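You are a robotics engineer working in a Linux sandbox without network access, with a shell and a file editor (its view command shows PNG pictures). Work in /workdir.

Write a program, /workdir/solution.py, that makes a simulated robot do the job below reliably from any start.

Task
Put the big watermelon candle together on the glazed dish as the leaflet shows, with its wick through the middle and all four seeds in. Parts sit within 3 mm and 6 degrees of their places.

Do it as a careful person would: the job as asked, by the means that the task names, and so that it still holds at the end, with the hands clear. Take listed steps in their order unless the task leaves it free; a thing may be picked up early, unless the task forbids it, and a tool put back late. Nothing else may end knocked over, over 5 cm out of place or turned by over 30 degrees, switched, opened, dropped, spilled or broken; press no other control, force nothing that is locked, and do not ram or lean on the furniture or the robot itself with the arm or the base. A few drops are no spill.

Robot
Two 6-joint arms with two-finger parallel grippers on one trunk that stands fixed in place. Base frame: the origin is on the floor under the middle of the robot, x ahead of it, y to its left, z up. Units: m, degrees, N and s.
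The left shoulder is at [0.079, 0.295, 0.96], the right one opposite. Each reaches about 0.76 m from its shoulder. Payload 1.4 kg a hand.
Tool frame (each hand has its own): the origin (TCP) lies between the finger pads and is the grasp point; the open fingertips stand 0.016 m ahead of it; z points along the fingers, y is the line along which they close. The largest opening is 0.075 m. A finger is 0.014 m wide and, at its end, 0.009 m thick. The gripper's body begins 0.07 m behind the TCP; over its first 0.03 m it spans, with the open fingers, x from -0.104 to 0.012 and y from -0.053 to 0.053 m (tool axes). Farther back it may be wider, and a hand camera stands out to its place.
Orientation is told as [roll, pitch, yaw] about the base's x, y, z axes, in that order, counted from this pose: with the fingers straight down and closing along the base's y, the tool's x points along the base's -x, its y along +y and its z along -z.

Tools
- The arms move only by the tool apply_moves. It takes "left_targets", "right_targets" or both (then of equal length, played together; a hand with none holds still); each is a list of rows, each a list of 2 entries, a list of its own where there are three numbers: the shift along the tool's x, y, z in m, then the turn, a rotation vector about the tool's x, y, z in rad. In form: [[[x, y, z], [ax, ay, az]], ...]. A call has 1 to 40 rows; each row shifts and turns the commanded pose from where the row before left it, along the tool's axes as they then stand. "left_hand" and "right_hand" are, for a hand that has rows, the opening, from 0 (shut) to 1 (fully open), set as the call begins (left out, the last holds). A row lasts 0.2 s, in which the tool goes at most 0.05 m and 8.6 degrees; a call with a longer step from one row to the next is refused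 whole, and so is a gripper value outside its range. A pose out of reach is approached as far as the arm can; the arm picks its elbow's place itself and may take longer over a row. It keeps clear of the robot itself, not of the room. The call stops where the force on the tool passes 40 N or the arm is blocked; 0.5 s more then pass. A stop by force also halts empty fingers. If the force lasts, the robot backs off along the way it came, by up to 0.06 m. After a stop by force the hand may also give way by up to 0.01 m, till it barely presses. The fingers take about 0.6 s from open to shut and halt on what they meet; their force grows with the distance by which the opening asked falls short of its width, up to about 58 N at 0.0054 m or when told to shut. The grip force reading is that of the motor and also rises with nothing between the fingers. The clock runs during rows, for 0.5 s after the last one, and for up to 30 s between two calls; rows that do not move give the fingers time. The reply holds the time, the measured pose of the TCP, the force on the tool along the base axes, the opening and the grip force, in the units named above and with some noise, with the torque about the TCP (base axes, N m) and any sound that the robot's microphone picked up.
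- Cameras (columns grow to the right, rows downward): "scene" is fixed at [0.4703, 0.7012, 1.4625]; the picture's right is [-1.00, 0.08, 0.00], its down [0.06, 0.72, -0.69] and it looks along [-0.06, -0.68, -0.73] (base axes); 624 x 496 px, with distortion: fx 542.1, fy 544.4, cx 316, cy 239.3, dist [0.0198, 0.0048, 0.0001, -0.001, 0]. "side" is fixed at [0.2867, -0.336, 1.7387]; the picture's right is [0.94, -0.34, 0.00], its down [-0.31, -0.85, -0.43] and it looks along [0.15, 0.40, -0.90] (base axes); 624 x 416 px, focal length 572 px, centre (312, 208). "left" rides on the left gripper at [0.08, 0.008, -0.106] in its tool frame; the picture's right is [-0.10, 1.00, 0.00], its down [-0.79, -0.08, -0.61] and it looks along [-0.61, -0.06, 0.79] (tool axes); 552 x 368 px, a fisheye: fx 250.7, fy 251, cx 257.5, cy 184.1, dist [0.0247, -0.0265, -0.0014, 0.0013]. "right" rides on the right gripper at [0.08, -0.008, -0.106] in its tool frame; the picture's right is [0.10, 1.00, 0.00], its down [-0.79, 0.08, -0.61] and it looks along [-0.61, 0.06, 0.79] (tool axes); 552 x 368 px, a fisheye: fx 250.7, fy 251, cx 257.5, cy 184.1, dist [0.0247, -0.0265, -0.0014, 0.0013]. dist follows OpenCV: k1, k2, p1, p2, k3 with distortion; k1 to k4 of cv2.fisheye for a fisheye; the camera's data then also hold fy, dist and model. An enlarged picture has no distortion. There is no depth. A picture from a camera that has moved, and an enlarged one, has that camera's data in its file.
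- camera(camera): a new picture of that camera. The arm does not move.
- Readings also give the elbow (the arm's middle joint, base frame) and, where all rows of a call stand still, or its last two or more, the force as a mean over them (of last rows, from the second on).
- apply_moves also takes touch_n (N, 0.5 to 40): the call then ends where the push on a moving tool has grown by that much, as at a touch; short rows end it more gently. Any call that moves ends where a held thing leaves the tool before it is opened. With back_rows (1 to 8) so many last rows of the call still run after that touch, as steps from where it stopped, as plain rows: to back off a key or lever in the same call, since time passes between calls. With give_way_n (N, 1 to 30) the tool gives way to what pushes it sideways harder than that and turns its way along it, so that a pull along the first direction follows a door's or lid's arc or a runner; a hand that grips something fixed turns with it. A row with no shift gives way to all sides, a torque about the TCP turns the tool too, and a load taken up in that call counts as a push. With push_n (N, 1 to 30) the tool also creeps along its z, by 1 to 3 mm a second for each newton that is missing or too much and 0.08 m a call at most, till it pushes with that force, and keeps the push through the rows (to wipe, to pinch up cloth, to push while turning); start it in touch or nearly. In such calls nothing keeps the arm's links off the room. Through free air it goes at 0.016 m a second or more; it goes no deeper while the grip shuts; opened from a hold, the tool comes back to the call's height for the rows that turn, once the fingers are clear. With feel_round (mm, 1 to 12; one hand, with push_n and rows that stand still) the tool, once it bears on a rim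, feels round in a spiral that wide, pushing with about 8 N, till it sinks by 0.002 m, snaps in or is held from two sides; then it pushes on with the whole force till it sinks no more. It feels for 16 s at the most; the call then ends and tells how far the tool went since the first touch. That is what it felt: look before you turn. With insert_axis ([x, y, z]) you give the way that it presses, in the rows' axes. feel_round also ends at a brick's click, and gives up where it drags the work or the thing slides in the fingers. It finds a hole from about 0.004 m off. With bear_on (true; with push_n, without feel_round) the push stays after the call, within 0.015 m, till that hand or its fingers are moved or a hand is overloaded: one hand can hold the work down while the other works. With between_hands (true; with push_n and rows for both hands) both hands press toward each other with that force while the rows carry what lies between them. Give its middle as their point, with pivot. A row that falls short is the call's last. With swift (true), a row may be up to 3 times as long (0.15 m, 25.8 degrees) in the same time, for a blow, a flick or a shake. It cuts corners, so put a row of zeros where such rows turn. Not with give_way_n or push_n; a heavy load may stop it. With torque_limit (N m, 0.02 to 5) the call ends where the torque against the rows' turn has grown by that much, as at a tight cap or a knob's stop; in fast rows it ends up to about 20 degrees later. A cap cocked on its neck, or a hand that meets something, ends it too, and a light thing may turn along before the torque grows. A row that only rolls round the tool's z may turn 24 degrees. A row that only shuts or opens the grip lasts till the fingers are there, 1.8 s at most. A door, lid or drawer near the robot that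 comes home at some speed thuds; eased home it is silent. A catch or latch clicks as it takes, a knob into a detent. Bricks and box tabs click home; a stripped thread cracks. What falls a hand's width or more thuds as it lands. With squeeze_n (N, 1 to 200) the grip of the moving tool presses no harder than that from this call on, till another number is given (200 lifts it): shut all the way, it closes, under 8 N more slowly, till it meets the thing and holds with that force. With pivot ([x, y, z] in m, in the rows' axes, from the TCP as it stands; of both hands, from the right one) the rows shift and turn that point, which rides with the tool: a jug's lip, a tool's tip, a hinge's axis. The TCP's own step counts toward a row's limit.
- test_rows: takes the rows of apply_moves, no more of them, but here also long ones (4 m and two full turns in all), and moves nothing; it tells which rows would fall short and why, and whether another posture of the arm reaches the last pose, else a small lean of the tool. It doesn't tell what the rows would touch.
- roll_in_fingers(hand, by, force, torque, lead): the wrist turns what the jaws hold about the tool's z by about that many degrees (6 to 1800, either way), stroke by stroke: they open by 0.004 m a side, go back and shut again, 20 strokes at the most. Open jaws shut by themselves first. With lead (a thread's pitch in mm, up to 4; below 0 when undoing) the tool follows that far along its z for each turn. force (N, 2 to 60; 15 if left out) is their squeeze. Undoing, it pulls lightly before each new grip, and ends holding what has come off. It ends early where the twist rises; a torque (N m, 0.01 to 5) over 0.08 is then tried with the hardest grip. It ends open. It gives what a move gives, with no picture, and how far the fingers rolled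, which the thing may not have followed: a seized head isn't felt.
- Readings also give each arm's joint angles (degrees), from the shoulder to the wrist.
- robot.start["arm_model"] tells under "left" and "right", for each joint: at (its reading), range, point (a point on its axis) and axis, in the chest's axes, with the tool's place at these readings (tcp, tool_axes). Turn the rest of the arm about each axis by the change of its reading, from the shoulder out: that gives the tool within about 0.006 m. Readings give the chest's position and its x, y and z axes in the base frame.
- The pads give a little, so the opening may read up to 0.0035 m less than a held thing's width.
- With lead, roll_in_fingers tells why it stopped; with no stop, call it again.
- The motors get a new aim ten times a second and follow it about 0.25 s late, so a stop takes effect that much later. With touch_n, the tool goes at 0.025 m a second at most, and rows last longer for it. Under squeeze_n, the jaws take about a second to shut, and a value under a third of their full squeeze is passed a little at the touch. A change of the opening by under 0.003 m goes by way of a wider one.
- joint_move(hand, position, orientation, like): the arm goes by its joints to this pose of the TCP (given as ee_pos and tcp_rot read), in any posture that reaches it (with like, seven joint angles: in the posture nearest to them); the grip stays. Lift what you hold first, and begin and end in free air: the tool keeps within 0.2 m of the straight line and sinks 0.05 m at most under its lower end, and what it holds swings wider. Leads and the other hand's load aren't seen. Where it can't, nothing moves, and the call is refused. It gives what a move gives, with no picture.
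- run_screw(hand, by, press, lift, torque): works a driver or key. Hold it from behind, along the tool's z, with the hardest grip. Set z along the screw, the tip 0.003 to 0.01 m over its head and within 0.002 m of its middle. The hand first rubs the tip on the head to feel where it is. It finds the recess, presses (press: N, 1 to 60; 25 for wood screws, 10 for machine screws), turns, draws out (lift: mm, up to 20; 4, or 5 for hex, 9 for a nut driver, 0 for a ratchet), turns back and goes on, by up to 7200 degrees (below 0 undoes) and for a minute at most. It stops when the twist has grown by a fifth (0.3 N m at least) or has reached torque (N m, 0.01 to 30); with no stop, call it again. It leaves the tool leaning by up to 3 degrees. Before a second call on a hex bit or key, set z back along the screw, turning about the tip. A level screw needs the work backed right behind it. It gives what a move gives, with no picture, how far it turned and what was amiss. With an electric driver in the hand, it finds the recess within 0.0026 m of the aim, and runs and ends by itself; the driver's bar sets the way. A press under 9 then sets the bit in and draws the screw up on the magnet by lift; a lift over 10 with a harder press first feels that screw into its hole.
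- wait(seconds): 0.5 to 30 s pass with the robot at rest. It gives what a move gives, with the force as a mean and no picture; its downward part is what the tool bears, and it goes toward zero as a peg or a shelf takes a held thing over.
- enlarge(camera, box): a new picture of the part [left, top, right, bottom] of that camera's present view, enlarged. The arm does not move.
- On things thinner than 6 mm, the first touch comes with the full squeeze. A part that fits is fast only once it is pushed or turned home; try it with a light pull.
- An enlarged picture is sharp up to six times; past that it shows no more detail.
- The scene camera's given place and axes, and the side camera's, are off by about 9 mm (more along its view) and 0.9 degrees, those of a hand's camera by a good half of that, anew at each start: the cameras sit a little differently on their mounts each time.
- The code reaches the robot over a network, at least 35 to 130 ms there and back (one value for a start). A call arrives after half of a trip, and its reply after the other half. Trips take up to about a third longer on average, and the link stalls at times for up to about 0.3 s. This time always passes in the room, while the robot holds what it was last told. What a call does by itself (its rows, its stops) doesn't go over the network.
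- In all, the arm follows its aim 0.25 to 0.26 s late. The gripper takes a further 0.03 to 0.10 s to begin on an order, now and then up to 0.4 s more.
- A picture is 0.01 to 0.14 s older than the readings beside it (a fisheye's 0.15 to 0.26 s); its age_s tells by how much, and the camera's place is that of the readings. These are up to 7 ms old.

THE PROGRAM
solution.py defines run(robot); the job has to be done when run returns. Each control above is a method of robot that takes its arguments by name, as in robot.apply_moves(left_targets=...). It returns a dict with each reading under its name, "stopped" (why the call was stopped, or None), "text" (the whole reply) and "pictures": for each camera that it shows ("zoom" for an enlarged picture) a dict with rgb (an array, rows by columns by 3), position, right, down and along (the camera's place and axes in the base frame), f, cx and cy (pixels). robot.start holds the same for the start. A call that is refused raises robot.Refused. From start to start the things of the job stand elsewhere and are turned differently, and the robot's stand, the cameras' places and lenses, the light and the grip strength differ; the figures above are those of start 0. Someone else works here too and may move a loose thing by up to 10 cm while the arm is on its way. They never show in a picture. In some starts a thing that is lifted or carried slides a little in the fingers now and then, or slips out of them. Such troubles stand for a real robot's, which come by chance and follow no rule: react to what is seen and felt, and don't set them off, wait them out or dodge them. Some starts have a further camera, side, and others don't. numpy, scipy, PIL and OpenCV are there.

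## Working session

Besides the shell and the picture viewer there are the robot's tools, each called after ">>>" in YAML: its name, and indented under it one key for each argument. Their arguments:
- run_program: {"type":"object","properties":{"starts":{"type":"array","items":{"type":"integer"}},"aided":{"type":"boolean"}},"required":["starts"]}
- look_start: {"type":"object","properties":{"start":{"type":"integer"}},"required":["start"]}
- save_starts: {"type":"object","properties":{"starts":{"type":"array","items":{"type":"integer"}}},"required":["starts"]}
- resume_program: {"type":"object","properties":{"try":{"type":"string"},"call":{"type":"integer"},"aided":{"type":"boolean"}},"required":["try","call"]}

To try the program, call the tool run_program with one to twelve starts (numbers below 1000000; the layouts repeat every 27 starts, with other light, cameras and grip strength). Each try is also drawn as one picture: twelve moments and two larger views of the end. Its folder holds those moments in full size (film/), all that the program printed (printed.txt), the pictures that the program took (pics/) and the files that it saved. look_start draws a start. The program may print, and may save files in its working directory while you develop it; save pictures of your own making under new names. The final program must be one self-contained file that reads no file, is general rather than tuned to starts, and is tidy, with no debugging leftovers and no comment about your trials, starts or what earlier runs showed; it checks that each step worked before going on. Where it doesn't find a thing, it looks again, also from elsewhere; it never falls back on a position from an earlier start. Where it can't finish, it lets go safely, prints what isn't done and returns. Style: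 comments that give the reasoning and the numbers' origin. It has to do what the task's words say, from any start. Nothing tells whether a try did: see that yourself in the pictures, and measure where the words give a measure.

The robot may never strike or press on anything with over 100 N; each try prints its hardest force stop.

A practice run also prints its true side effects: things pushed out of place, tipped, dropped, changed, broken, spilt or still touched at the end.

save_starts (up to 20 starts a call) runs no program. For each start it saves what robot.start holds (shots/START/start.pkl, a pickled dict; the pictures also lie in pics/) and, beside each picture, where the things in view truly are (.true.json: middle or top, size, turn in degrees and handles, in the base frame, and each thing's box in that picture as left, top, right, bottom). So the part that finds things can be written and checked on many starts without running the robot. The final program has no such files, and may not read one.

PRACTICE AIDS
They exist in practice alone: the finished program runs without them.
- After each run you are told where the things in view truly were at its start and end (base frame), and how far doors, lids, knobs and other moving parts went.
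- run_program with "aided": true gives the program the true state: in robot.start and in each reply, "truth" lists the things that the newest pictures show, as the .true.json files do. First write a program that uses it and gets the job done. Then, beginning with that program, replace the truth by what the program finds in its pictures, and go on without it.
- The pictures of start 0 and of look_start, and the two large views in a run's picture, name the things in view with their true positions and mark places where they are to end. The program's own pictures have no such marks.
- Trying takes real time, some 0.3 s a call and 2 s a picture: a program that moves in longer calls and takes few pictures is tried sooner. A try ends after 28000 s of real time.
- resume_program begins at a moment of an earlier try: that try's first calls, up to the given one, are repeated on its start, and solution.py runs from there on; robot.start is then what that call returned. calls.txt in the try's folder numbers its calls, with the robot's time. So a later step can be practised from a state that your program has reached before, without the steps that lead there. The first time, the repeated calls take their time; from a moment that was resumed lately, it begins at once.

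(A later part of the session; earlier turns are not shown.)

```bash
cd /workdir/src && cat g_spot.py
```

```text
# ---------------------------------------------------------------------------------------------
# Spotting things in wide pictures
# ---------------------------------------------------------------------------------------------

# How a thing shows on a level at some height (mm): its material fills a disc or ring (radii in
# mm), and not the rings beside that. 'usual' is the contrast that it has in good pictures.
Mark = collections.namedtuple("Mark", "material height ring beside usual")
MARKS = {
    DISH: [Mark("teal", 15, (0, 75), [(90, 117)], 0.8)],
    RIND: [Mark("green", 22, (0, 36), [(52, 68)], 0.7)],
    HEART: [Mark("red", 27, (0, 24), [(36, 48)], 0.7)],
    PITH: [Mark("pale", 48, (31, 36), [(20, 28), (39, 47)], 0.2),  # its rim
           Mark("pale", 30, (0, 26), [(44, 60)], 0.3)],            # fallen
    WICK: [Mark("steel", 1, (4, 8), [(0, 2), (11, 15)], 0.12)],    # its disc round the dark collar
    SEED: [Mark("dark", 9, (0, 4.5), [(11, 16)], 0.6)],
}
FALLEN_DISC = [Mark(material, 8, (0, 3.5), [(9, 14)], 0.3) for material in ("dark", "pale")]
# On the dish, a tilted pith shows against the glaze and the rind.
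ALOFT = {**MARKS, PITH: [Mark("white", 24, (0, 26), [(44, 60)], 0.55), MARKS[PITH][0]]}
FAINT = 0.25  # of the usual contrast: below this a mark is not worth a closer look


def level_grid(xs, ys, height, cell):
    x, y = np.meshgrid(np.arange(*xs, cell), np.arange(*ys, cell), indexing="ij")
    return np.stack([x, y, np.full_like(x, height)], -1)


def ring_mean(values, weights, inner, outer):
    """The weighted mean over a ring round each cell (radii in cells), and the share weighed."""
    steps = np.arange(-int(outer), int(outer) + 1)
    radius = np.hypot(steps[:, None], steps)
    kernel = ((radius >= inner) & (radius <= outer)).astype(np.float32)
    total, share = (cv2.filter2D(image.astype(np.float32), -1, kernel / kernel.sum(),
                                 borderType=cv2.BORDER_CONSTANT)
                    for image in (values * weights, weights))
    return total / np.maximum(share, 1e-3), share


def votes(pictures, mark, grid):
    """How well the pictures agree that the mark is at each place; 1 is as well as usual."""
    cell = (grid[1, 0, 0] - grid[0, 0, 0]) / MM
    total, weight = np.zeros(grid.shape[:2]), 0.15  # a place that is hardly seen gets few votes
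    for picture in pictures:
        pixels = picture.pixels(grid)
        match, seen = tone(sample(picture.colours, pixels), mark.material), picture.sees(pixels)
        (within, share), *beside = (ring_mean(match, seen, *np.divide(radii, cell))
                                    for radii in [mark.ring] + mark.beside)
        contrast = (within - np.max([mean for mean, _ in beside], 0)) / mark.usual
        # Near and steep views count most.
        ray = grid - picture.eye
        share = ramp(share, 0.3, 0.8) * (ray[..., 2] / length(ray)) ** 2 * 0.3 / length(ray)
        total, weight = total + share * np.clip(contrast, -0.2, 1.3), weight + share
    return total / weight


def spot_dish(picture):
    """Roughly where a picture shows the dish, anywhere in front of the robot."""
    mark = MARKS[DISH][0]
    grid = level_grid((0.12, 0.72), (-0.40, 0.45), BOARD_TOP + mark.height * MM, 4 * MM)
    score = votes([picture], mark, grid)
    return grid.reshape(-1, 3)[score.argmax()] if score.max() > 0.4 else None


def spot(room, pictures, mark, count):
    """The best (score, place on the ground) for a mark, apart from what is known to be there."""
    cell = float(np.clip(mark.ring[1] / 12, 1.2, 3.0)) * MM
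    grid = room.board + level_grid((TABLE_NEAR - 0.01, LEAFLET_FOOT + 0.04),
                                   (TABLE_RIGHT, TABLE_LEFT), 0, cell)
    grid[..., 2] = room.level_at(grid) + mark.height * MM
    score, found = votes(pictures, mark, grid), []
    places, score = grid[score > FAINT], score[score > FAINT]
    # Nothing lies inside the furniture; this also leaves out the drawings on the leaflet.
    score[room.clearance(places, room.posts(lost=False)) < min(0.3 * mark.height, 3) * MM] = 0
    if mark.material == "dark":  # the rack's holes are dark even with no seed in them
        score[room.off_rack(places) < 0] -= 0.35
    while len(found) < count and score.max(initial=0) > FAINT:
        best = places[score.argmax()]
        found.append((score.max(), best - mark.height * MM * UP))
        score[length(places - best) < mark.beside[-1][0] * 1.2 * MM] = 0
    return found


def spot_aloft(pictures, mark, place, radius):
    """The best (score, upright pose) near a place for a big part that may lie on others."""
    extent = np.array([-1, 1]) * (radius + mark.beside[-1][1] * MM)
    feet = np.array([level_grid(extent, extent, BOARD_TOP + height, 3 * MM)
                     for height in np.arange(0, 0.08, 0.008)]) + place * [1, 1, 0]
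    scores = np.array([votes(pictures, mark, grid + mark.height * MM * UP) for grid in feet])
    scores[length(feet[..., :2] - place[:2]) > radius] = -1
    return scores.max(), shift(*feet.reshape(-1, 3)[scores.argmax()])


def fallen_wicks(room, place):
    """The poses in which a wick comes to rest that tips over with its disc at the place."""
    heading, tilt = np.meshgrid(np.arange(0, 360, 3) * DEG, np.arange(15, 110, 1.5) * DEG,
                                indexing="ij")
    axes = np.stack([np.sin(tilt) * np.cos(heading), np.sin(tilt) * np.sin(heading),
                     np.cos(tilt)], -1)
    feet = place + WICK.DISC * np.sin(tilt)[..., None] * UP
    points = feet[:, :, None] + np.linspace(0.018, WICK.height, 6)[:, None] * axes[:, :, None]
    room_left = room.clearance(points.reshape(-1, 3), room.posts(lost=False))
    touch = (room_left.reshape(points.shape[:-1]).min(-1) < WICK.STICK + 0.5 * MM).argmax(1)
    return np.array([shift(*feet[i, j]) @ spin("z", heading[i, j]) @ spin("y", tilt[i, j])
                     for i, j in enumerate(touch)])


def stick_votes(pictures, poses):
    """Lit from above, a fallen wick is a thin line that is brighter than both its sides."""
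    points = poses[:, None, :3, 3] + np.linspace(0.010, 0.064, 19)[:, None] * poses[:, None, :3, 2]
    total, weight = 0.0, 15.0
    for picture in pictures:
        level, pixels = np.log(picture.colours[..., 1] + 0.1), picture.pixels(points)
        across = unit(pixels[:, -1] - pixels[:, 0])[:, None, ::-1] * [1, -1]
        across *= 2.5 + 2 * MM * picture.scale_at(points[0, 0])
        # The brightest pixel nearby is taken, as the poses are only rough.
        line = sample(cv2.dilate(level, np.ones((3, 3))), pixels) - np.maximum(
            sample(level, pixels + across), sample(level, pixels - across))
        seen = picture.sees(pixels)
        total, weight = total + (np.clip(line / 0.15, -1, 1) * seen).sum(1), weight + seen.sum(1)
    return total / weight


def candidates(room, pictures, shape):
    """Rough poses at which the pictures may show a loose part of this shape, the best first."""
    found = []
    if shape in BIG:  # it may have dropped onto the dish; farther out it would tip off
        found = [spot_aloft(pictures, mark, room.dish.middle, 0.07) for mark in ALOFT[shape]]
    solids = [part.solid for part in room.parts if part is not room.dish and not part.lost]
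    if shape is PITH:  # the paper between the drawings is as pale
        solids += room.leaflet_face()
    pictures = [picture.without(solids) for picture in pictures]
    found += [(score, shift(*place)) for mark in MARKS[shape]
              for score, place in spot(room, pictures, mark, 6 if shape is SEED else 2)]
    if shape is WICK and all(score < 0.65 for score, _ in found):
        lines = [picture.without(room.bright_lines()) for picture in pictures]
        discs = [each for mark in FALLEN_DISC for each in spot(room, pictures, mark, 6)]
        for score, place in discs:
            poses = fallen_wicks(room, place)
            scores = stick_votes(lines, poses) * min(1.0, score + 0.3)
            found.append((0.8 * scores.max(), poses[scores.argmax()]))
    return [pose for score, pose in sorted(found, key=lambda pair: -pair[0]) if score > FAINT]
```

```bash
cd /workdir/src && cat h_eyes.py
```

```text
# ---------------------------------------------------------------------------------------------
# Measuring with the hands' cameras
# ---------------------------------------------------------------------------------------------

RECOGNISED = 0.68  # a support that a model seldom gets from anything but its part


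def covariance_along(frame, spread):
    turn = np.kron(np.eye(2), frame[:3, :3])
    return turn @ np.diag(np.square(spread)) @ turn.T


class Eyes:
    def __init__(self, room):
        self.room = room

    # Calibration

    def find_mount(self, arm):
        """The open fingers show how the camera sits on the hand."""
        tips = np.vstack([FINGER_LINE * [1, side, 1] + [0, side * MAX_OPENING / 2, 0]
                          for side in (1, -1)])[[1, 4, 7, 9, 12, 15]]
        picture = arm.zoom(carry(arm.tool, tips), 8 * MM, masked=False)
        picture.pose = arm.calibration.mount
        fit = Fit([picture], finger_edges, np.eye(4), spread_of(4, 4, 0.4), 12 * MM)
        if fit.support > 0.6:
            arm.calibration.mount = inverse(fit.pose) @ arm.calibration.mount
        return fit.support > 0.6

    def find_grey(self, arm, picture):
        """Takes the board's colour as the measure for this camera's colours."""
        pixels = picture.pixels(level_grid((-0.12, 0.12), (-0.3, 0.3), 0, 0.01) + self.room.board)
        grey = np.median(sample(picture.colours, pixels[picture.sees(pixels)]), 0)
        arm.grey, picture.colours = arm.grey * grey, picture.colours / grey.astype(np.float32)

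    def take_bearings(self, arm, picture, links):
        """Finds the camera from the landmarks in a wide picture, and calibrates the arm by it."""
        room, calibration = self.room, arm.calibration
        picture.pose = calibration.tool(links) @ calibration.mount
        doubt = calibration.doubt(links)
        # The landmarks are moved in place of the camera, in a frame that has it at its origin.
        frame = shift(*picture.eye)
        landmarks = [(room.dish.pose, DISH.edges), (shift(*room.board), board_edges)]

        def edges(eye):
            return [edge.moved(inverse(frame) @ pose) for pose, edges_of in landmarks
                    for edge in edges_of(carry(inverse(pose) @ frame, eye))]

        guesses = [frame]
        if not calibration.sights:
            # Readings may be off by 6 degrees. Start from the likeliest pose that brings the dish
            # to where it is seen, and from others along the three ways that then stay most open.
            dish = spot_dish(picture)
            if dish is None:
                return False
            known, seen = room.dish.middle - picture.eye, unit(dish - picture.eye)
            across = np.linalg.svd(seen[None])[2][1:]
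            slopes = np.hstack([across, np.cross(known, across)])
            gain = doubt @ slopes.T @ np.linalg.inv(slopes @ doubt @ slopes.T + np.eye(2) * 1e-5)
            likeliest = -gain @ across @ known
            variances, ways = np.linalg.eigh((doubt - gain @ slopes @ doubt)[3:, 3:])
            guesses = [nudged(frame, likeliest)] + [
                nudged(frame, likeliest + side * np.append(np.cross(known, turn), turn))
                for turn in (ways * np.sqrt(variances)).T for side in (1.4, -1.4)]
        # Three standard deviations of the camera's turn, at the usual 0.3 m, and some more.
        reach = min(0.03, 0.9 * math.sqrt(np.trace(doubt[3:, 3:])) + 3 * MM)
        view = picture.without([part.solid for part in room.parts if part is not room.dish])
        fit = max((Fit([view], edges, guess, doubt, reach) for guess in guesses), key=support_of)
        if fit.seen < 40 or fit.support < (0.6 if calibration.sights else 0.7):
            return False
        picture.pose = frame @ inverse(fit.pose) @ picture.pose
        calibration.add(links, picture.pose, fit.information)
        return True

    def follow_dish(self, picture):
        """If a wide picture shows that the dish has been pushed, puts it there on the map."""
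        dish = self.room.dish
        if unit(picture.eye - dish.middle)[2] < 0.65:  # a flatter view can err by a centimetre
            return
        fit = self.fit(dish, [picture], self.at_rest(dish, 3), 5 * MM)
        place = spot_dish(picture) if fit.seen >= 50 and fit.support < 0.5 else None
        if place is not None:
            guess = shift(*place[:2], BOARD_TOP)
            fit = self.fit(dish, [picture], self.at_rest(dish, 8), 15 * MM, guess)
        moved = length(gap(dish.pose, fit.pose)[:2]) > 3.5 * MM  # less may be the camera's error
        if moved and fit.seen >= 50 and fit.support > 0.75:
            self.room.move(dish, shift(*fit.pose[:2, 3], BOARD_TOP))

    def find_leaflet(self, pictures):
        """Where its foot runs decides how near to it a part can be taken."""
        room = self.room
        nearest = sorted(pictures, key=lambda picture: length(picture.eye - room.leaflet[:3, 3]))
        fit = Fit([self.unhidden(picture, room.dish) for picture in nearest[:8]], leaflet_edges,
                  room.leaflet, np.array([12 * MM] + [1e-5] * 4 + [2 * DEG]), 22 * MM)
        # If it is not made out, it is taken to be as near as it may be.
        room.leaflet = fit.pose if fit.support > 0.5 else shift(x=-0.02) @ room.leaflet

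    # Parts

    def unhidden(self, picture, part):
        """The picture without the things that may stand in front of this part."""
        dish, solids = self.room.dish, []
        if part.pose[2, 3] < BOARD_TOP:
            solids = self.room.board_before(part.middle, picture.eye)
        for other in self.room.parts:
            if other is part or other.lost or part.is_in(other):
                continue
            if other.is_under(part) and other.middle[2] < part.middle[2]:
                continue
            solid = other.solid
            if other.base is not None:  # only what stands out of its base
                solid[:, 2] = np.maximum(solid[:, 2], other.base.top)
            nearer = length(other.middle - picture.eye) < length(part.middle - picture.eye)
            if (part is dish or solid[:, 2].min() > part.middle[2]
                    or nearer and other.top > part.pose[2, 3] + 8 * MM):
                solids.append(solid)
        return picture.without(solids)

    def share_in_view(self, part, camera):
        """About how much of a part's height a camera sees over the board's edge."""
        solid, eye = part.solid, camera[:3, 3]
        depth = np.maximum(0, BOARD_TOP - solid[:, 2:])
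        crossing = solid + (eye - solid) * depth / (eye[2] - solid[:, 2:])
        return 1 - np.mean((depth[:, 0] > 1 * MM) & (self.room.level_at(crossing) == BOARD_TOP))

    def fit(self, part, pictures, spread, reach, guess=None):
        """Fits a part to pictures, starting from where it is believed to be."""
        shape, guess = part.shape, part.pose if guess is None else guess
        cover = -math.inf  # the height up to which it is sunk in something
        bowls = [bowl for bowl in self.room.round_about(part, RIND, PITH)
                 if bowl.middle[2] < part.middle[2]]
        if shape is WICK:
            cover = max([other.top for other in self.room.round_about(part, HEART)], default=cover)
        elif part.base is not None:
            cover = part.base.top
        elif shape is SEED and is_upright(guess) and self.room.off_rack(guess[:3, 3]) < 0:
            cover = BOARD_TOP + RACK_SOLID[:, 2].max()

        def in_sight(points, eye):
            free = points[:, 2] > cover + 1.5 * MM
            for bowl in bowls:  # what is down in it is seen only through its mouth
                depth, rays = np.maximum(0, bowl.top - points[:, 2:]), eye - points
                crossing = points + rays * depth / rays[:, 2:]
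                off_axis = length(crossing[:, :2] - bowl.pose[:2, 3])
                free &= (depth[:, 0] == 0) | (off_axis < bowl.shape.hollow - 1.5 * MM)
            return free

        def edges(eye):
            found = shape.edges(eye) + (shape.pocket_edges() if part.pockets_known else [])
            found = [edge.only(in_sight(carry(guess, edge.points), carry(guess, eye)))
                     for edge in found]
            return [edge for edge in found if len(edge.points)]

        return Fit([self.unhidden(each, part) for each in pictures], edges, guess, spread, reach)

    def fit_again(self, part, picture, spread, reach):
        """The same with further tries from nearby, in case it catches on a shadow's edge."""
        fit = self.fit(part, [picture], spread, reach)
        for x, y in ((0, 0), (1, 0), (0, 1), (-1, 0), (0, -1)):
            if fit.support < 0.72:
                guess = shift(x * reach / 3, y * reach / 3) @ part.pose
                fit = max(fit, self.fit(part, [picture], spread, reach / 2, guess), key=support_of)
        return fit

    @staticmethod
    def at_rest(part, across, turn=6.0):
        """How far a part that stands or lies may be from where it is believed to be."""
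        upright = is_upright(part.pose)
        if upright and part.shape.is_round and not part.pockets_known:
            turn = 0.01  # nothing shows it
        return np.append(spread_of(across, 0.6, 0.5 if upright else 1.2)[:5], turn * DEG)

    def _guesses(self, part, eye):
        """The ways in which a spotted part may stand or lie; the usual ones come first."""
        shape, place = part.shape, part.middle
        if shape is WICK and not is_upright(part.pose):
            return [[part.pose @ shift(z=along * MM) for along in (0, -5, 5)]]
        # Near the board's edge it may be on the other level, along the same line of sight.
        level = place[2] = self.room.level_at(place)
        ray = eye - part.middle
        other = place + ray * (TABLE_TOP + BOARD_TOP - 2 * level) / ray[2]
        places = [place] + [other] * int(self.room.can_stand_at(other, 6 * MM))
        turns = [spin("z", heading) for heading in HEADINGS[::2]]
        attitudes = [turns[:1 if shape.is_round else None]] + [
            [turn @ attitude for turn in turns] for attitude in shape.fallen]
        return [[standing_at(place, turn, shape) for place in places for turn in each]
                for each in attitudes]

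    def _unlikely(self, part):
        """The support that a pose loses if it has no ground under it, or lies within something."""
        foot = np.append(part.middle[:2], part.solid[:, 2].min())
        if self.room.dish.is_under(part):
            return 1.0
        grounded = self.room.can_stand_at(foot, 3 * MM)
        # Only a seed is too small to lean on the board's edge.
        sunk = -self.room.off_board(part.solid).min() * (part.shape is SEED)
        return 0.1 * (not grounded) + 0.25 * ramp(sunk, 1.5 * MM, 4 * MM)

    def _best_guess(self, part, picture):
        for hole in self.room.board + RACK_HOLES:
            if part.shape is SEED and length((hole - part.middle)[:2]) < 0.011:
                # A wider search would catch on the dark hole's outline.
                part.pose = shift(*hole) @ spin("z", math.pi)
                return self.fit_again(part, picture, self.at_rest(part, 1.5, 3), 2.5 * MM)
        fits = []
        for rank, guesses in enumerate(self._guesses(part, picture.eye)):
            for part.pose in guesses:
                fit = self.fit(part, [picture], self.at_rest(part, 8, 15),
                               min(0.025, 3 * MM + 0.4 * part.shape.radius))
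                part.pose = fit.pose
                fit.support *= fit.seen >= 30
                fit.support -= 0.04 * min(rank, 2) + self._unlikely(part)
                fits.append(fit)
            if max(map(support_of, fits)) > 0.85:
                break
        return max(fits, key=support_of)

    def recognise(self, part, picture, enough=RECOGNISED):
        """Measures how a spotted part stands or lies. Gives the support; 0 if it is not there."""
        shape, spotted = part.shape, part.pose
        part.pockets_known = False
        best = self._best_guess(part, picture)
        if 0.3 < best.support < 0.93:  # from a truer place, a guess that was lost may do better
            part.pose = best.pose
            best = max(best, self._best_guess(part, picture), key=support_of)
        if shape is SEED and best.support < 0.8:  # it may be farther off than a fit reaches
            part.pose = shift(*self._darkest_near(part, spotted, picture)) @ spotted
            best = max(best, self._best_guess(part, picture), key=support_of)
        part.pose = best.pose
        found = best.support > enough and not any(
            other is not part and other.checked and not other.lost and other.shape is shape
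            and length(other.middle - part.middle) < 6 * MM for other in self.room.parts)
        if found and shape is SEED:
            found = self._is_dark_all_over(part, self.unhidden(picture, part))
        if found and shape is SEED and not is_upright(part.pose) and part.pose[0, 2] > 0:
            # Its ends are alike, and a hand best stands it up by the one toward the robot.
            part.pose = part.pose @ shift(z=shape.height) @ spin("x", math.pi)
        if found and shape is HEART and is_upright(part.pose):
            self.find_pockets(part, picture)
        part.pose, part.checked = part.pose if found else spotted, found
        return found * best.support

    def recognise_freely(self, part, pictures):
        """The same for a big part that rests on others, any way round, from several wide views."""
        shape, fits = part.shape, []
        middle = carry(spot_aloft(pictures, ALOFT[shape][0], part.middle, 0.04)[1], shape.middle)
        # Its axis is tried in directions some 35 degrees apart, along a spiral over the sphere.
        guesses = [shift(*middle) @ spin("z", 137.5 * DEG * k) @ spin("y", math.acos(upward))
                   @ shift(*-shape.middle) for k, upward in enumerate(np.linspace(1, -1, 36))]
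        for part.pose in [part.pose] + guesses:
            for reach in (0.02, 0.008):
                fit = self.fit(part, pictures, spread_of(10, 10, 20), reach)
                part.pose = fit.pose
            fit.support *= fit.seen >= 50 * len(pictures)
            fit.support -= self.room.off_board(part.solid).min() < -4 * MM
            fits.append(fit)
        best = max(fits, key=support_of)
        part.pose = best.pose
        if shape is HEART and is_upright(part.pose):
            self.find_pockets(part, pictures[-1])
        return best.support * (best.support > RECOGNISED)

    def _darkest_near(self, seed, pose, picture):
        """The level shift from a seed's pose to where the picture looks most like one."""
        shifts = level_grid((-0.03, 0.03), (-0.03, 0.03), 0, 1 * MM)
        grid = shifts + carry(pose, SEED.middle)
        score = votes([self.unhidden(picture, seed)], MARKS[SEED][0], grid)
        return shifts.reshape(-1, 3)[(score - 10 * length(shifts)).argmax()]

    @staticmethod
    def _is_dark_all_over(seed, picture):
        """The rack's holes have much of a seed's outline, but only their middles are dark."""
        scale = picture.scale_at(seed.middle)
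        inside, near, far = (picture.silhouette(seed.solid, margin * MM * scale) > picture.hidden
                             for margin in (0, 1.5, 4))
        light, around = picture.colours.max(-1), far & ~near
        return (inside.any() and around.any()
                and np.percentile(light[inside], 85) < 0.85 * np.percentile(light[around], 70))

    def find_pockets(self, heart, picture):
        """Turns the heart's pose so that its four pockets lie where the picture is darkest."""
        picture = self.unhidden(picture, heart)
        points = np.stack([circle(radius * MM, HEART.height) for radius in (17, 19, 21, 23)])
        pixels = picture.pixels(carry(heart.pose, points))
        red, seen = sample(picture.colours, pixels)[..., 0], picture.sees(pixels)
        if seen.mean() > 0.5:
            waves = np.exp(4j * np.arctan2(points[..., 1], points[..., 0]))[seen]
            phase = np.angle(np.sum((red[seen].mean() - red[seen]) * waves))
            heart.pose = heart.pose @ spin("z", phase / 4)
            heart.pockets_known = True

    @staticmethod
    def is_askew(seed, picture):
        """Whether the fingers have turned a seed till one of its long flanks lies on a pad."""
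        spread = covariance_along(seed.pose, spread_of(1, 0.5, 1) * [1, 0.4, 1, 0.5, 1, 1])
        poses = [seed.pose @ shift(*SEED.FLATS) @ spin("z", turn * DEG) @ shift(*-SEED.FLATS)
                 for turn in (0, 21.5, -21.5)]
        square, *turned = (Fit([picture], SEED.edges, pose, spread, 1.5 * MM).support
                           for pose in poses)
        return max(turned) > max(square, 0.72)

    @staticmethod
    def seed_shift(seed, picture):
        """How far a seed held by its flats is seen from where it is believed to be, or None.

        The fingers hide its sides, so only its ends are looked for, along its middle line. That
        gives the shift across the line of sight.
        """
        ray, across = unit(seed.middle - picture.eye), seed.pose[:3, 1]
        way = unit(np.cross(across, ray))
        way *= -np.sign(way @ picture.pose[:3, 1])  # from its cap toward its foot
        line = carry(seed.pose, SEED.solid * [1, 0, 1]) - picture.eye
        line = line / (line @ ray)[:, None] * length(seed.middle - picture.eye)
        cap, foot = line[(line @ way).argmin()], line[(line @ way).argmax()]
        size = round(length(foot - cap) / (0.1 * MM))  # the line is sampled each 0.1 mm
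        points = picture.eye + cap + np.outer(np.arange(-80, size + 95) / size, foot - cap)
        # The darkest of some parallel lines finds its thin tip.
        pixels = picture.pixels(points + np.outer(np.linspace(-0.8, 0.8, 5) * MM, across)[:, None])
        colours = sample(picture.colours, pixels) + 0.1
        light = np.log(colours.max(-1).min(0))
        coloured = ramp(colours.max(-1) / colours.min(-1), 1.5, 2.2)
        black = (tone(colours - 0.1, "dark") * (1 - coloured)).max(0)

        def mean(values, first, count):
            sums = np.cumsum(values)
            return (sums[first + count] - sums[first]) / count

        # It is glossy: seen from its tip, its foot mirrors the ground, so only the cap's end tells.
        # Seen from behind, the cap may mirror the lamp, but the rest is black, unlike the pocket.
        caps = np.arange(10, 155)
        score = mean(light, caps - 8, 8) - mean(light, caps, 8)
        if ray @ seed.pose[:3, 0] > 0:
            score = (np.minimum(score, 0.5) + mean(black, caps + size - 25, 25)
                     - mean(black, caps + size, 15) + 2 * (mean(black, caps, size) - 0.8))
        shifts = (caps - 79.5) * 0.1 * MM
        best = (score - 0.2 * ramp(np.abs(shifts), 1.2 * MM, 2 * MM)).argmax()  # mostly it stays
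        return shifts[best] * way if score[best] > 0.3 else None

    def seated_fit(self, part, picture):
        """Where a picture shows the part resting flat on its base, or None if it does not."""
        base, dish, seat = part.base, self.room.dish, inverse(part.base.pose) @ part.pose
        # The dish tells the camera's pose, so that all in the candle is measured against it.
        fit = self.fit(dish, [picture], self.at_rest(dish, 2), 3 * MM)
        if fit.support > 0.55:
            picture.pose = dish.pose @ inverse(fit.pose) @ picture.pose
        flat = np.array([1, 1, 0.3, 0.3, 0.3, 1])
        if base is not dish:
            fit = self.fit(base, [picture], self.at_rest(base, 2) * flat, 3 * MM)
            if fit.support > 0.55:
                self.room.move(base, fit.pose)
        part.pose, enough = base.pose @ seat, 8
        if part.shape is WICK:
            enough = 75  # its place shows only by its disc, unless it stands in the heart's hole
            for heart in self.room.round_about(part, HEART):
                part.pose, enough = shift(*gap(part.pose, heart.pose)[:2]) @ part.pose, 8
        fit = self.fit(part, [picture], self.at_rest(part, 2, 4) * flat, 4 * MM)
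        return fit if fit.support > 0.65 and fit.seen >= enough else None

    def is_stuck(self, seed, picture, upright):
        """Whether a seed, for which there is this upright fit, has stuck aslant in its pocket.

        Its foot jams at about 17 degrees, 2 mm over the pocket's floor. Some leaning pose fits
        most pictures a little better than the upright one, so only a close fit counts.
        """
        enough = max(0.88, upright.support + 0.15)
        for lean in (17, -17):
            guess = seed.pose @ shift(z=6.5 * MM) @ spin("y", lean * DEG) @ shift(z=-4.5 * MM)
            fit = self.fit(seed, [picture], spread_of(1, 0.6, 2.5), 2 * MM, guess)
            if fit.support > enough and fit.seen >= 20 and tilt_of(fit.pose) > 15 * DEG:
                return True
        return False

    def is_gone(self, part, picture):
        """Whether a wide picture has a good view of a standing part's place, and shows it empty."""
        mark, place = MARKS[part.shape][0], part.pose[:3, 3]
        picture = self.unhidden(picture, part)
        half, ray = mark.beside[-1][1] * MM + 0.004, part.middle - picture.eye
        grid = level_grid((-half, half), (-half, half), mark.height * MM, half / 20) + place
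        if (not is_upright(part.pose) or length(ray) > 0.33 or ray[2] > -0.7 * length(ray)
                or picture.sees(picture.pixels(grid)).mean() < 0.75):
            return False
        return votes([picture], mark, grid)[16:25, 16:25].max() < 0.1
```

```bash
cd /workdir/src && cat j_job.py z_run.py
```

```text
# ---------------------------------------------------------------------------------------------
# The job
# ---------------------------------------------------------------------------------------------

# Poses from which the left hand looks; the right hand's are their mirror images.
OVERLOOK = [(0.33, 0.17, 0.95, -25), (0.30, 0.10, 0.97, 0), (0.36, 0.14, 0.97, -60)]
# From the dish: x, y, the height, the heading and the pitch. They turn every joint well, as the
# calibration needs, and see each place from several sides.
SURVEY = [(-0.09, 0.14, 0.95, -25, 5), (-0.03, 0.10, 0.90, 0, 0), (-0.01, 0.03, 0.87, -95, 12),
          (0.09, 0.06, 0.88, -20, 25), (0.0, 0.06, 0.87, 40, 18), (0.06, 0.26, 0.88, 0, 20),
          (0.03, 0.27, 0.87, 75, 5), (-0.05, 0.30, 0.89, -65, 10), (-0.05, 0.27, 0.90, 0, -5)]
# The leaflet's steps after the dish, which is there already, and what each part goes on.
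ORDER = [RIND, PITH, WICK, HEART] + [SEED] * 4
BASES = {RIND: DISH, PITH: RIND, WICK: PITH, HEART: PITH, SEED: HEART}


def pockets_of(heart):
    """The four seeds' poses, each with its tip toward the wick."""
    return [heart.pose @ spin("z", k * math.pi / 2) @ shift(HEART.POCKET_RADIUS, 0, SEED.seat)
            @ spin("z", math.pi) for k in range(4)]


class Job:
    def __init__(self, robot):
        self.robot = robot
        self.arms = [Arm(robot, hand) for hand in SIDE]
        for arm in self.arms:
            arm.take_aim()
            arm.open_to(MAX_OPENING)
            arm.glide(arm.joints(PARKING[arm.hand]))
        self.room = Room(self.find_board())
        self.eyes = Eyes(self.room)
        self.hands = Hands(self.room, self.arms, self.eyes)
        self.leads = {}     # for each shape, further places where it may have been spotted
        self.vain_searches = collections.Counter()
        self.upset = False  # whether the last step failed halfway
        self.inspected = False  # whether the finished candle has had its last look

    def find_board(self):
        """The board's middle, by the dish on it, seen from high over anything on the table."""
        for (x, y, z, heading), arm in itertools.product(OVERLOOK, self.arms):
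            side = SIDE[arm.hand]
            arm.glide(arm.joints(shift(x, side * y, z) @ tool_turn(side * heading * DEG, 5 * DEG)))
            picture = arm.look()
            dish = spot_dish(picture)
            if dish is not None:
                room = Room(np.array([dish[0], dish[1], BOARD_TOP]) - DISH_ON_BOARD)
                Eyes(room).find_grey(arm, picture)
                if Eyes(room).take_bearings(arm, picture, arm.links):
                    # The shoulder's seeming shift is the board's; the calibration starts anew.
                    board = room.board - np.append(arm.calibration.errors[6:8], 0)
                    arm.calibration = Calibration(arm.hand, arm.calibration.mount)
                    return board
            arm.glide(arm.joints(PARKING[arm.hand]))
        raise Trouble("the dish and its board are not to be seen")

    def survey_poses(self, arm):
        side, planner = SIDE[arm.hand], Planner(self.room, self.arms)
        for x, y, z, heading, pitch in SURVEY:
            place = self.room.board + DISH_ON_BOARD + [x, side * y, z - BOARD_TOP]
            inward = unit((arm_root(arm.hand) - place) * [1, 1, 0])
            for pull, more in sorted(itertools.product(np.arange(0, 0.2, 0.01), (0, 8, 16)),
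                                     key=lambda pair: pair[0] + 0.004 * pair[1]):
                tool = (shift(*place + pull * inward)
                        @ tool_turn(side * heading * DEG, (pitch + more) * DEG))
                if (planner.joint_strain(arm, tool) < 2
                        and planner.clearance(arm, tool, MAX_OPENING) > 0.04):
                    yield tool
                    break

    def survey(self):
        """Calibrates both arms; gives wide pictures of everything on the table."""
        pictures = []
        for arm in self.arms:
            waiting, mounted = [], bool(arm.calibration.sights)
            arm.open_to(MAX_OPENING)
            for tool in self.survey_poses(arm):
                self.hands.go(arm, tool)
                if not mounted:
                    self.eyes.find_grey(arm, arm.look())
                    mounted = self.eyes.find_mount(arm)
                    if not mounted:
                        continue
                waiting.append((arm.look(), arm.links))
                if self.eyes.take_bearings(arm, *waiting[-1]):
                    pictures.append(waiting.pop()[0])
            pictures += [picture for picture, links in waiting
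                         if self.eyes.take_bearings(arm, picture, links)]
            if len(arm.calibration.sights) < 5:
                arm.calibration = Calibration(arm.hand, arm.calibration.mount)  # to start anew
                raise Trouble(f"the {arm.hand} camera does not make out the board")
        return pictures

    # Finding the parts

    def parts_of(self, shape):
        return [part for part in self.room.parts if part.shape is shape]

    def dropped_on_dish(self):
        """The loose parts that are, or may be, on the dish or the candle."""
        return [part for part in self.room.parts[1:]
                if part.base is None and (part.lost or self.room.dish.is_under(part))]

    def take_stock(self):
        """Spots the parts, the big ones first, as they hide the small ones."""
        pictures = self.survey()
        for shape in BIG:
            self.leads[shape] = candidates(self.room, pictures, shape)
            for pose in self.leads[shape]:
                part = Part(shape, pose)
                whole = [picture for picture in pictures
                         if picture.sees(picture.pixels(part.solid)).mean() > 0.9]
                whole.sort(key=lambda picture: length(picture.eye - part.middle))
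                if any(self.eyes.recognise(part, picture) for picture in whole[:3]):
                    self.room.parts.append(part)
                    self.leads[shape] = []
                    break
        self.eyes.find_leaflet(pictures)
        for shape in (SEED, WICK):
            self.leads[shape] = candidates(self.room, pictures, shape)
            for _ in range(min(len(self.leads[shape]), ORDER.count(shape))):
                self.room.parts.append(Part(shape, self.leads[shape].pop(0)))

    def examine(self, part):
        """Looks closely at a part from side after side till its pose is sure; tells if it is there.

        A seed is so small and glossy that a wrong pose can fit one picture as well as the right
        one, and the right one only poorly. So what counts most for it is that two pictures agree.
        """
        shape, found, sure, wide = part.shape, [], [], []
        distance = 0.055 + shape.radius + shape.height / 4
        views = self.hands.views(part.middle, distance, 4, *part.seen_from)
        for view, arm in enumerate(views):
            wide.append(self.hands.look(arm))
            picture = arm.zoom(part.solid, 8 * MM + 0.3 * shape.radius)
            support = self.eyes.recognise(part, picture, 0.55 if shape is SEED else RECOGNISED)
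            if not support and shape in BIG and view == 2:
                support = self.eyes.recognise_freely(part, wide)
            if support:
                alike = [each for each in found if shape.looks_alike(each[1], part.pose)]
                found.append((support, part.pose, [arm.camera]))
                sure = alike + found[-1:] if alike or shape is not SEED else []
            if sure or view > (shape in BIG) and not found:
                break
        support, part.pose, part.seen_from = max(sure or found, key=lambda each: each[0],
                                                 default=(0, part.pose, []))
        part.checked, part.doubted = bool(sure) or support > RECOGNISED, not sure
        part.lost = not part.checked
        return part.checked

    def _leads(self, shape, lost):
        """Where to look for a part: round where it was lost, then ever more widely."""
        if lost is not None:
            x, y, _, top = lost.posts()[0]
            place = np.array([x, y, max(BOARD_TOP, top - 0.07)])
            pictures = [self.hands.look(arm) for arm in self.hands.views(place, 0.15, 4)]
            lost.pose = shift(x, y, BOARD_TOP)  # if it has perched, that will be the first lead
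            near = [pose for pose in candidates(self.room, pictures, shape)
                    if length(pose[:3, 3] - place) < 0.25]
            yield from near[:3]
        leads, self.leads[shape] = self.leads[shape], []
        yield from leads[:3]
        yield from candidates(self.room, self.survey(), shape)[:4]

    def search(self, shape, lost=None):
        """Finds a part of this shape that is not on the map."""
        for pose in self._leads(shape, lost):
            part = Part(shape, pose)
            self.room.parts.append(part)
            try:
                found = self.examine(part)
            finally:
                self.room.parts.remove(part)
            if found:
                self.room.parts.append(part)
                self.adopt(part)
                break
        else:
            self.vain_searches[shape] += 1
        self.room.parts = [each for each in self.room.parts if each is not lost]
        if self.vain_searches[shape] == 3:
            raise NotFound(f"the {shape.name} is not to be found")

    def adopt(self, part):
        """A part that has dropped right into its place is left there, to be checked."""
        if part.shape in BIG and part.shape is self.to_do()[0] and is_upright(part.pose):
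            part.base = self.parts_of(BASES[part.shape])[0]
            seat = self.seat_of(part)
            if length(gap(seat, part.pose)[:3]) < 3.5 * MM:
                part.pose, part.checked = seat, False
            else:
                part.base = None

    def map_is_ready(self, shape):
        """Whether all parts are on the map, and the loose ones of this shape measured.

        If not, it takes the next step toward that. A part that is not found holds up the work
        only when it is needed, as it may be hidden behind another till then.
        """
        lost = [part for part in self.room.parts if part.lost]
        loose = [part for part in self.parts_of(shape) if part.base is None]
        missing = [each for each in ORDER if len(self.parts_of(each)) < ORDER.count(each)
                   and (not self.vain_searches[each] or each is shape and not loose)]
        unchecked = [part for part in loose + self.dropped_on_dish()
                     if not (part.checked or part.astray)]
        if lost:
            self.search(lost[0].shape, lost[0])
        elif missing:
            self.search(missing[0])
        elif unchecked:
            self.examine(min(unchecked, key=self.way_to))
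        return not (lost or missing or unchecked)

    # Building

    def way_to(self, part):
        """How far the hand that is at work is from a part."""
        return length(part.middle - min(self.arms, key=is_parked).tool[:3, 3])

    def goals(self, shape, base):
        """A function that lists the (pose, cost) places on the base for a part at some pose."""
        # It goes on the dish's axis as far as its play allows (2.2 mm for the rind, 1.3 mm for
        # the others), so that the small misses don't add up.
        inward = gap(base.pose, self.room.dish.pose)[:3] * [1, 1, 0]
        inward = unit(inward) * min(length(inward), 0.8 * MM)
        seat = shift(*carry(base.pose, [0, 0, shape.seat]) + inward)

        def cost(yaw):
            # A hand turns by 90 degrees either way, so pockets in line with an arm are best filled.
            return (shape is HEART) * sum(
                math.sin(2 * (yaw - bearing(seat[:3, 3] - arm_root(hand)))) ** 2 for hand in SIDE)

        return lambda pose: [(seat @ spin("z", yaw), cost(yaw))
                             for yaw in bearing(pose[:, 0]) + HEADINGS]

    def next_seed(self, heart, rise):
        """The seed and pocket to begin with, so that all pairs together are easiest."""
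        seeds = self.parts_of(SEED)
        pockets = [pocket for pocket in pockets_of(heart) if all(
            length(gap(pocket, seed.pose)[:3]) > 0.01 for seed in seeds if seed.base)]
        costs = {}
        for seed in (seed for seed in seeds if seed.base is None):
            planner = Planner(self.room, self.arms, seed)
            costs[seed] = [planner.finish(seed.pose, lambda _, end=pocket: [(end, 0)], rise)[0]
                           for pocket in pockets]
        pairings = [list(zip(costs, order))
                    for order in itertools.permutations(range(len(pockets)))]
        pairs = min(pairings, key=lambda pairs: sum(min(costs[seed][k], 15) for seed, k in pairs))
        seed, k = min(pairs, key=lambda pair: min(costs[pair[0]][pair[1]], 15)
                      + 20 * self.way_to(pair[0]))
        return seed, lambda _: [(pockets[k], 0)]

    def move_one(self, shape, base):
        """Moves a loose part of the shape onto the base, or to a place on the way there."""
        in_the_way = [base] + (self.parts_of(WICK) if shape is HEART else [])
        rise = max(part.top for part in in_the_way) - base.pose[2, 3] - shape.seat + 10 * MM
        if shape is SEED:
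            part, goals = self.next_seed(base, rise)
        else:
            part, goals = self.parts_of(shape)[0], self.goals(shape, base)
        hold, end, final = Planner(self.room, self.arms, part).transfer(goals, rise)
        self.hands.take(part, hold)
        if final:
            self.hands.put(hold.arm, end, rise, base)
            self.check_seats([part] + in_the_way[1:], hold.arm)
        else:
            self.hands.put_down(hold.arm, end)

    def clear_away(self, part):
        """Takes a part out of the candle again and puts it on the board."""
        hold, end, _ = Planner(self.room, self.arms, part).transfer(lambda _: [], HOVER)
        self.hands.take(part, hold)
        self.hands.put_down(hold.arm, end)

    # Checking

    def seat_of(self, part):
        """The pose that a part in the candle should have."""
        base = part.base
        if part.shape is SEED:
            return min(pockets_of(base), key=lambda pocket: length(gap(pocket, part.pose)[:3]))
        place = carry(base.pose, [0, 0, part.shape.seat])
        return shift(*place) @ spin("z", bearing(part.pose[:, 0]))

    def is_off(self, part, pose):
        """The task allows 3 mm and 6 degrees; the measure is good to a sixth of that."""
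        off = gap(self.seat_of(part), pose)
        if part.shape is WICK:
            return length(off[:2]) > 5 * MM  # the heart's funnel takes in nearly twice that
        if part.shape is SEED:
            return length(off[:2]) > 2.6 * MM or abs(off[5]) > 5 * DEG
        return length(off[:2]) > 2.8 * MM  # more than its play, so it has caught on something

    def check_seats(self, parts, *arms):
        """Measures parts in the candle: with the arms that are over it, then from other sides."""
        poor = {part: [] for part in parts}
        others = self.hands.views(parts[0].middle, 0.1, 3, *(arm.camera for arm in arms))
        for view, arm in enumerate(itertools.chain(arms, others)):
            if view >= len(arms):
                self.hands.look(arm)
            frames = [part.base if part.shape is SEED else self.room.dish for part in poor]
            picture = arm.zoom(np.vstack([part.solid for part in [*poor, *frames]]), 3 * MM)
            for part in list(poor):
                fit = self.eyes.seated_fit(part, picture)
                if not fit or part.shape is SEED and self.eyes.is_stuck(part, picture, fit):
                    continue
                if self.is_off(part, fit.pose):
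                    poor[part].append(fit)
                else:
                    self.room.move(part, fit.pose)
                    part.checked = True
                    del poor[part]
            if not poor:
                return
        for part, fits in poor.items():
            if part.shape is SEED:  # it will be taken by feel, clear of the heart's top
                part.pose, part.astray = raised(self.seat_of(part), 2 * MM), True
            elif fits:
                part.pose = max(fits, key=support_of).pose
            else:
                part.lost = True
            part.base, part.checked = None, True
        raise Trouble("not in place: " + ", ".join(part.shape.name for part in poor))

    def doubt_the_top(self):
        """Has the uppermost parts of the candle checked anew."""
        for part in self.placed():
            part.checked &= any(other.base is part for other in self.room.parts)

    def recover(self):
        """After a step has failed: nothing in the fingers, and these clear of everything."""
        for arm in self.arms:
            arm.take_aim()
            if not is_parked(arm):
                arm.mishaps.append(arm.tool)
            if arm.held:
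                self.hands.put_down(arm, Planner(self.room, self.arms, arm.held).aside(arm))
            elif not is_parked(arm):
                near = [top for x, y, radius, top in self.room.posts()
                        if length(arm.tool[:2, 3] - [x, y]) < radius + 0.05]
                self.hands.withdraw(arm, max(near, default=BOARD_TOP))

    # The whole

    def placed(self):
        return sorted((part for part in self.room.parts if part.base),
                      key=lambda part: ORDER.index(part.shape))

    def to_do(self):
        placed = collections.Counter(part.shape for part in self.placed())
        return list((collections.Counter(ORDER) - placed).elements())

    def finish_off(self):
        """Centres the candle: the seeds push it about, and the parts' plays add up to over 3 mm."""
        heart = self.parts_of(HEART)[0]
        for _ in range(4):
            self.check_seats([heart])
            if length(gap(self.room.dish.pose, heart.pose)[:2]) < 1.5 * MM:
                break
            self.hands.centre(heart)
        self.doubt_the_top()  # a later seed's fingers may also have met an earlier one

    def advance(self):
        """Does what is next; tells whether there was anything left to do."""
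        if self.upset:
            self.recover()
            self.upset = False
        if not self.leads:
            self.take_stock()
        placed, to_do = self.placed(), self.to_do()
        if not to_do and not self.inspected:
            self.finish_off()
        self.inspected = not to_do
        unchecked = [part for part in placed if not part.checked]
        # What has dropped on the candle has to go before that can be checked.
        covering = self.dropped_on_dish() if unchecked else []
        if unchecked and not covering:
            self.check_seats(unchecked)
        elif to_do and self.map_is_ready(to_do[0]):
            # So has what lies badly, or belongs after a part that has since come out.
            wrong = [part for part in self.room.parts if part.astray] + covering + [
                part for part in placed[-1:] if ORDER.index(part.shape) > ORDER.index(to_do[0])]
            if wrong:
                self.clear_away(wrong[0])
            else:
                self.move_one(to_do[0], self.parts_of(BASES[to_do[0]])[0])
        return bool(unchecked or to_do)

    def build(self):
        """Works till the candle is done, or sixty steps in a row have brought it no further."""
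        fewest, steps = len(ORDER), 0
        while steps < 60:
            try:
                if not self.advance():
                    return
            except NotFound:
                raise
            except FAILURES as trouble:
                print(trouble)
                self.upset = True
                if any(length((arm.tool[:3, 3] - self.room.dish.middle)[:2]) < 0.12
                       for arm in self.arms):
                    self.doubt_the_top()
            left = len(self.to_do())
            fewest, steps = min(fewest, left), steps + 1 if left >= fewest else 0
        raise Trouble("the steps keep failing")

    def leave(self):
        """Lets go safely of whatever is held, and takes the hands clear."""
        for _ in range(3):
            try:
                if self.upset:
                    self.recover()
                for arm in self.arms:
                    self.hands.park(arm)
                return
            except FAILURES as trouble:
                print(trouble)
                self.upset = True


def run(robot):
    job = None
    try:
        job = Job(robot)
        job.build()
    except FAILURES as trouble:
        print(f"Giving up, as {trouble}.")
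    undone = ORDER
    if job:
        job.leave()
        undone = job.to_do() + [part.shape for part in job.placed() if not part.checked]
    if undone:
        print("Not seen to be in place:", ", ".join(shape.name for shape in undone))
    else:
        print("The candle is put together.")
```

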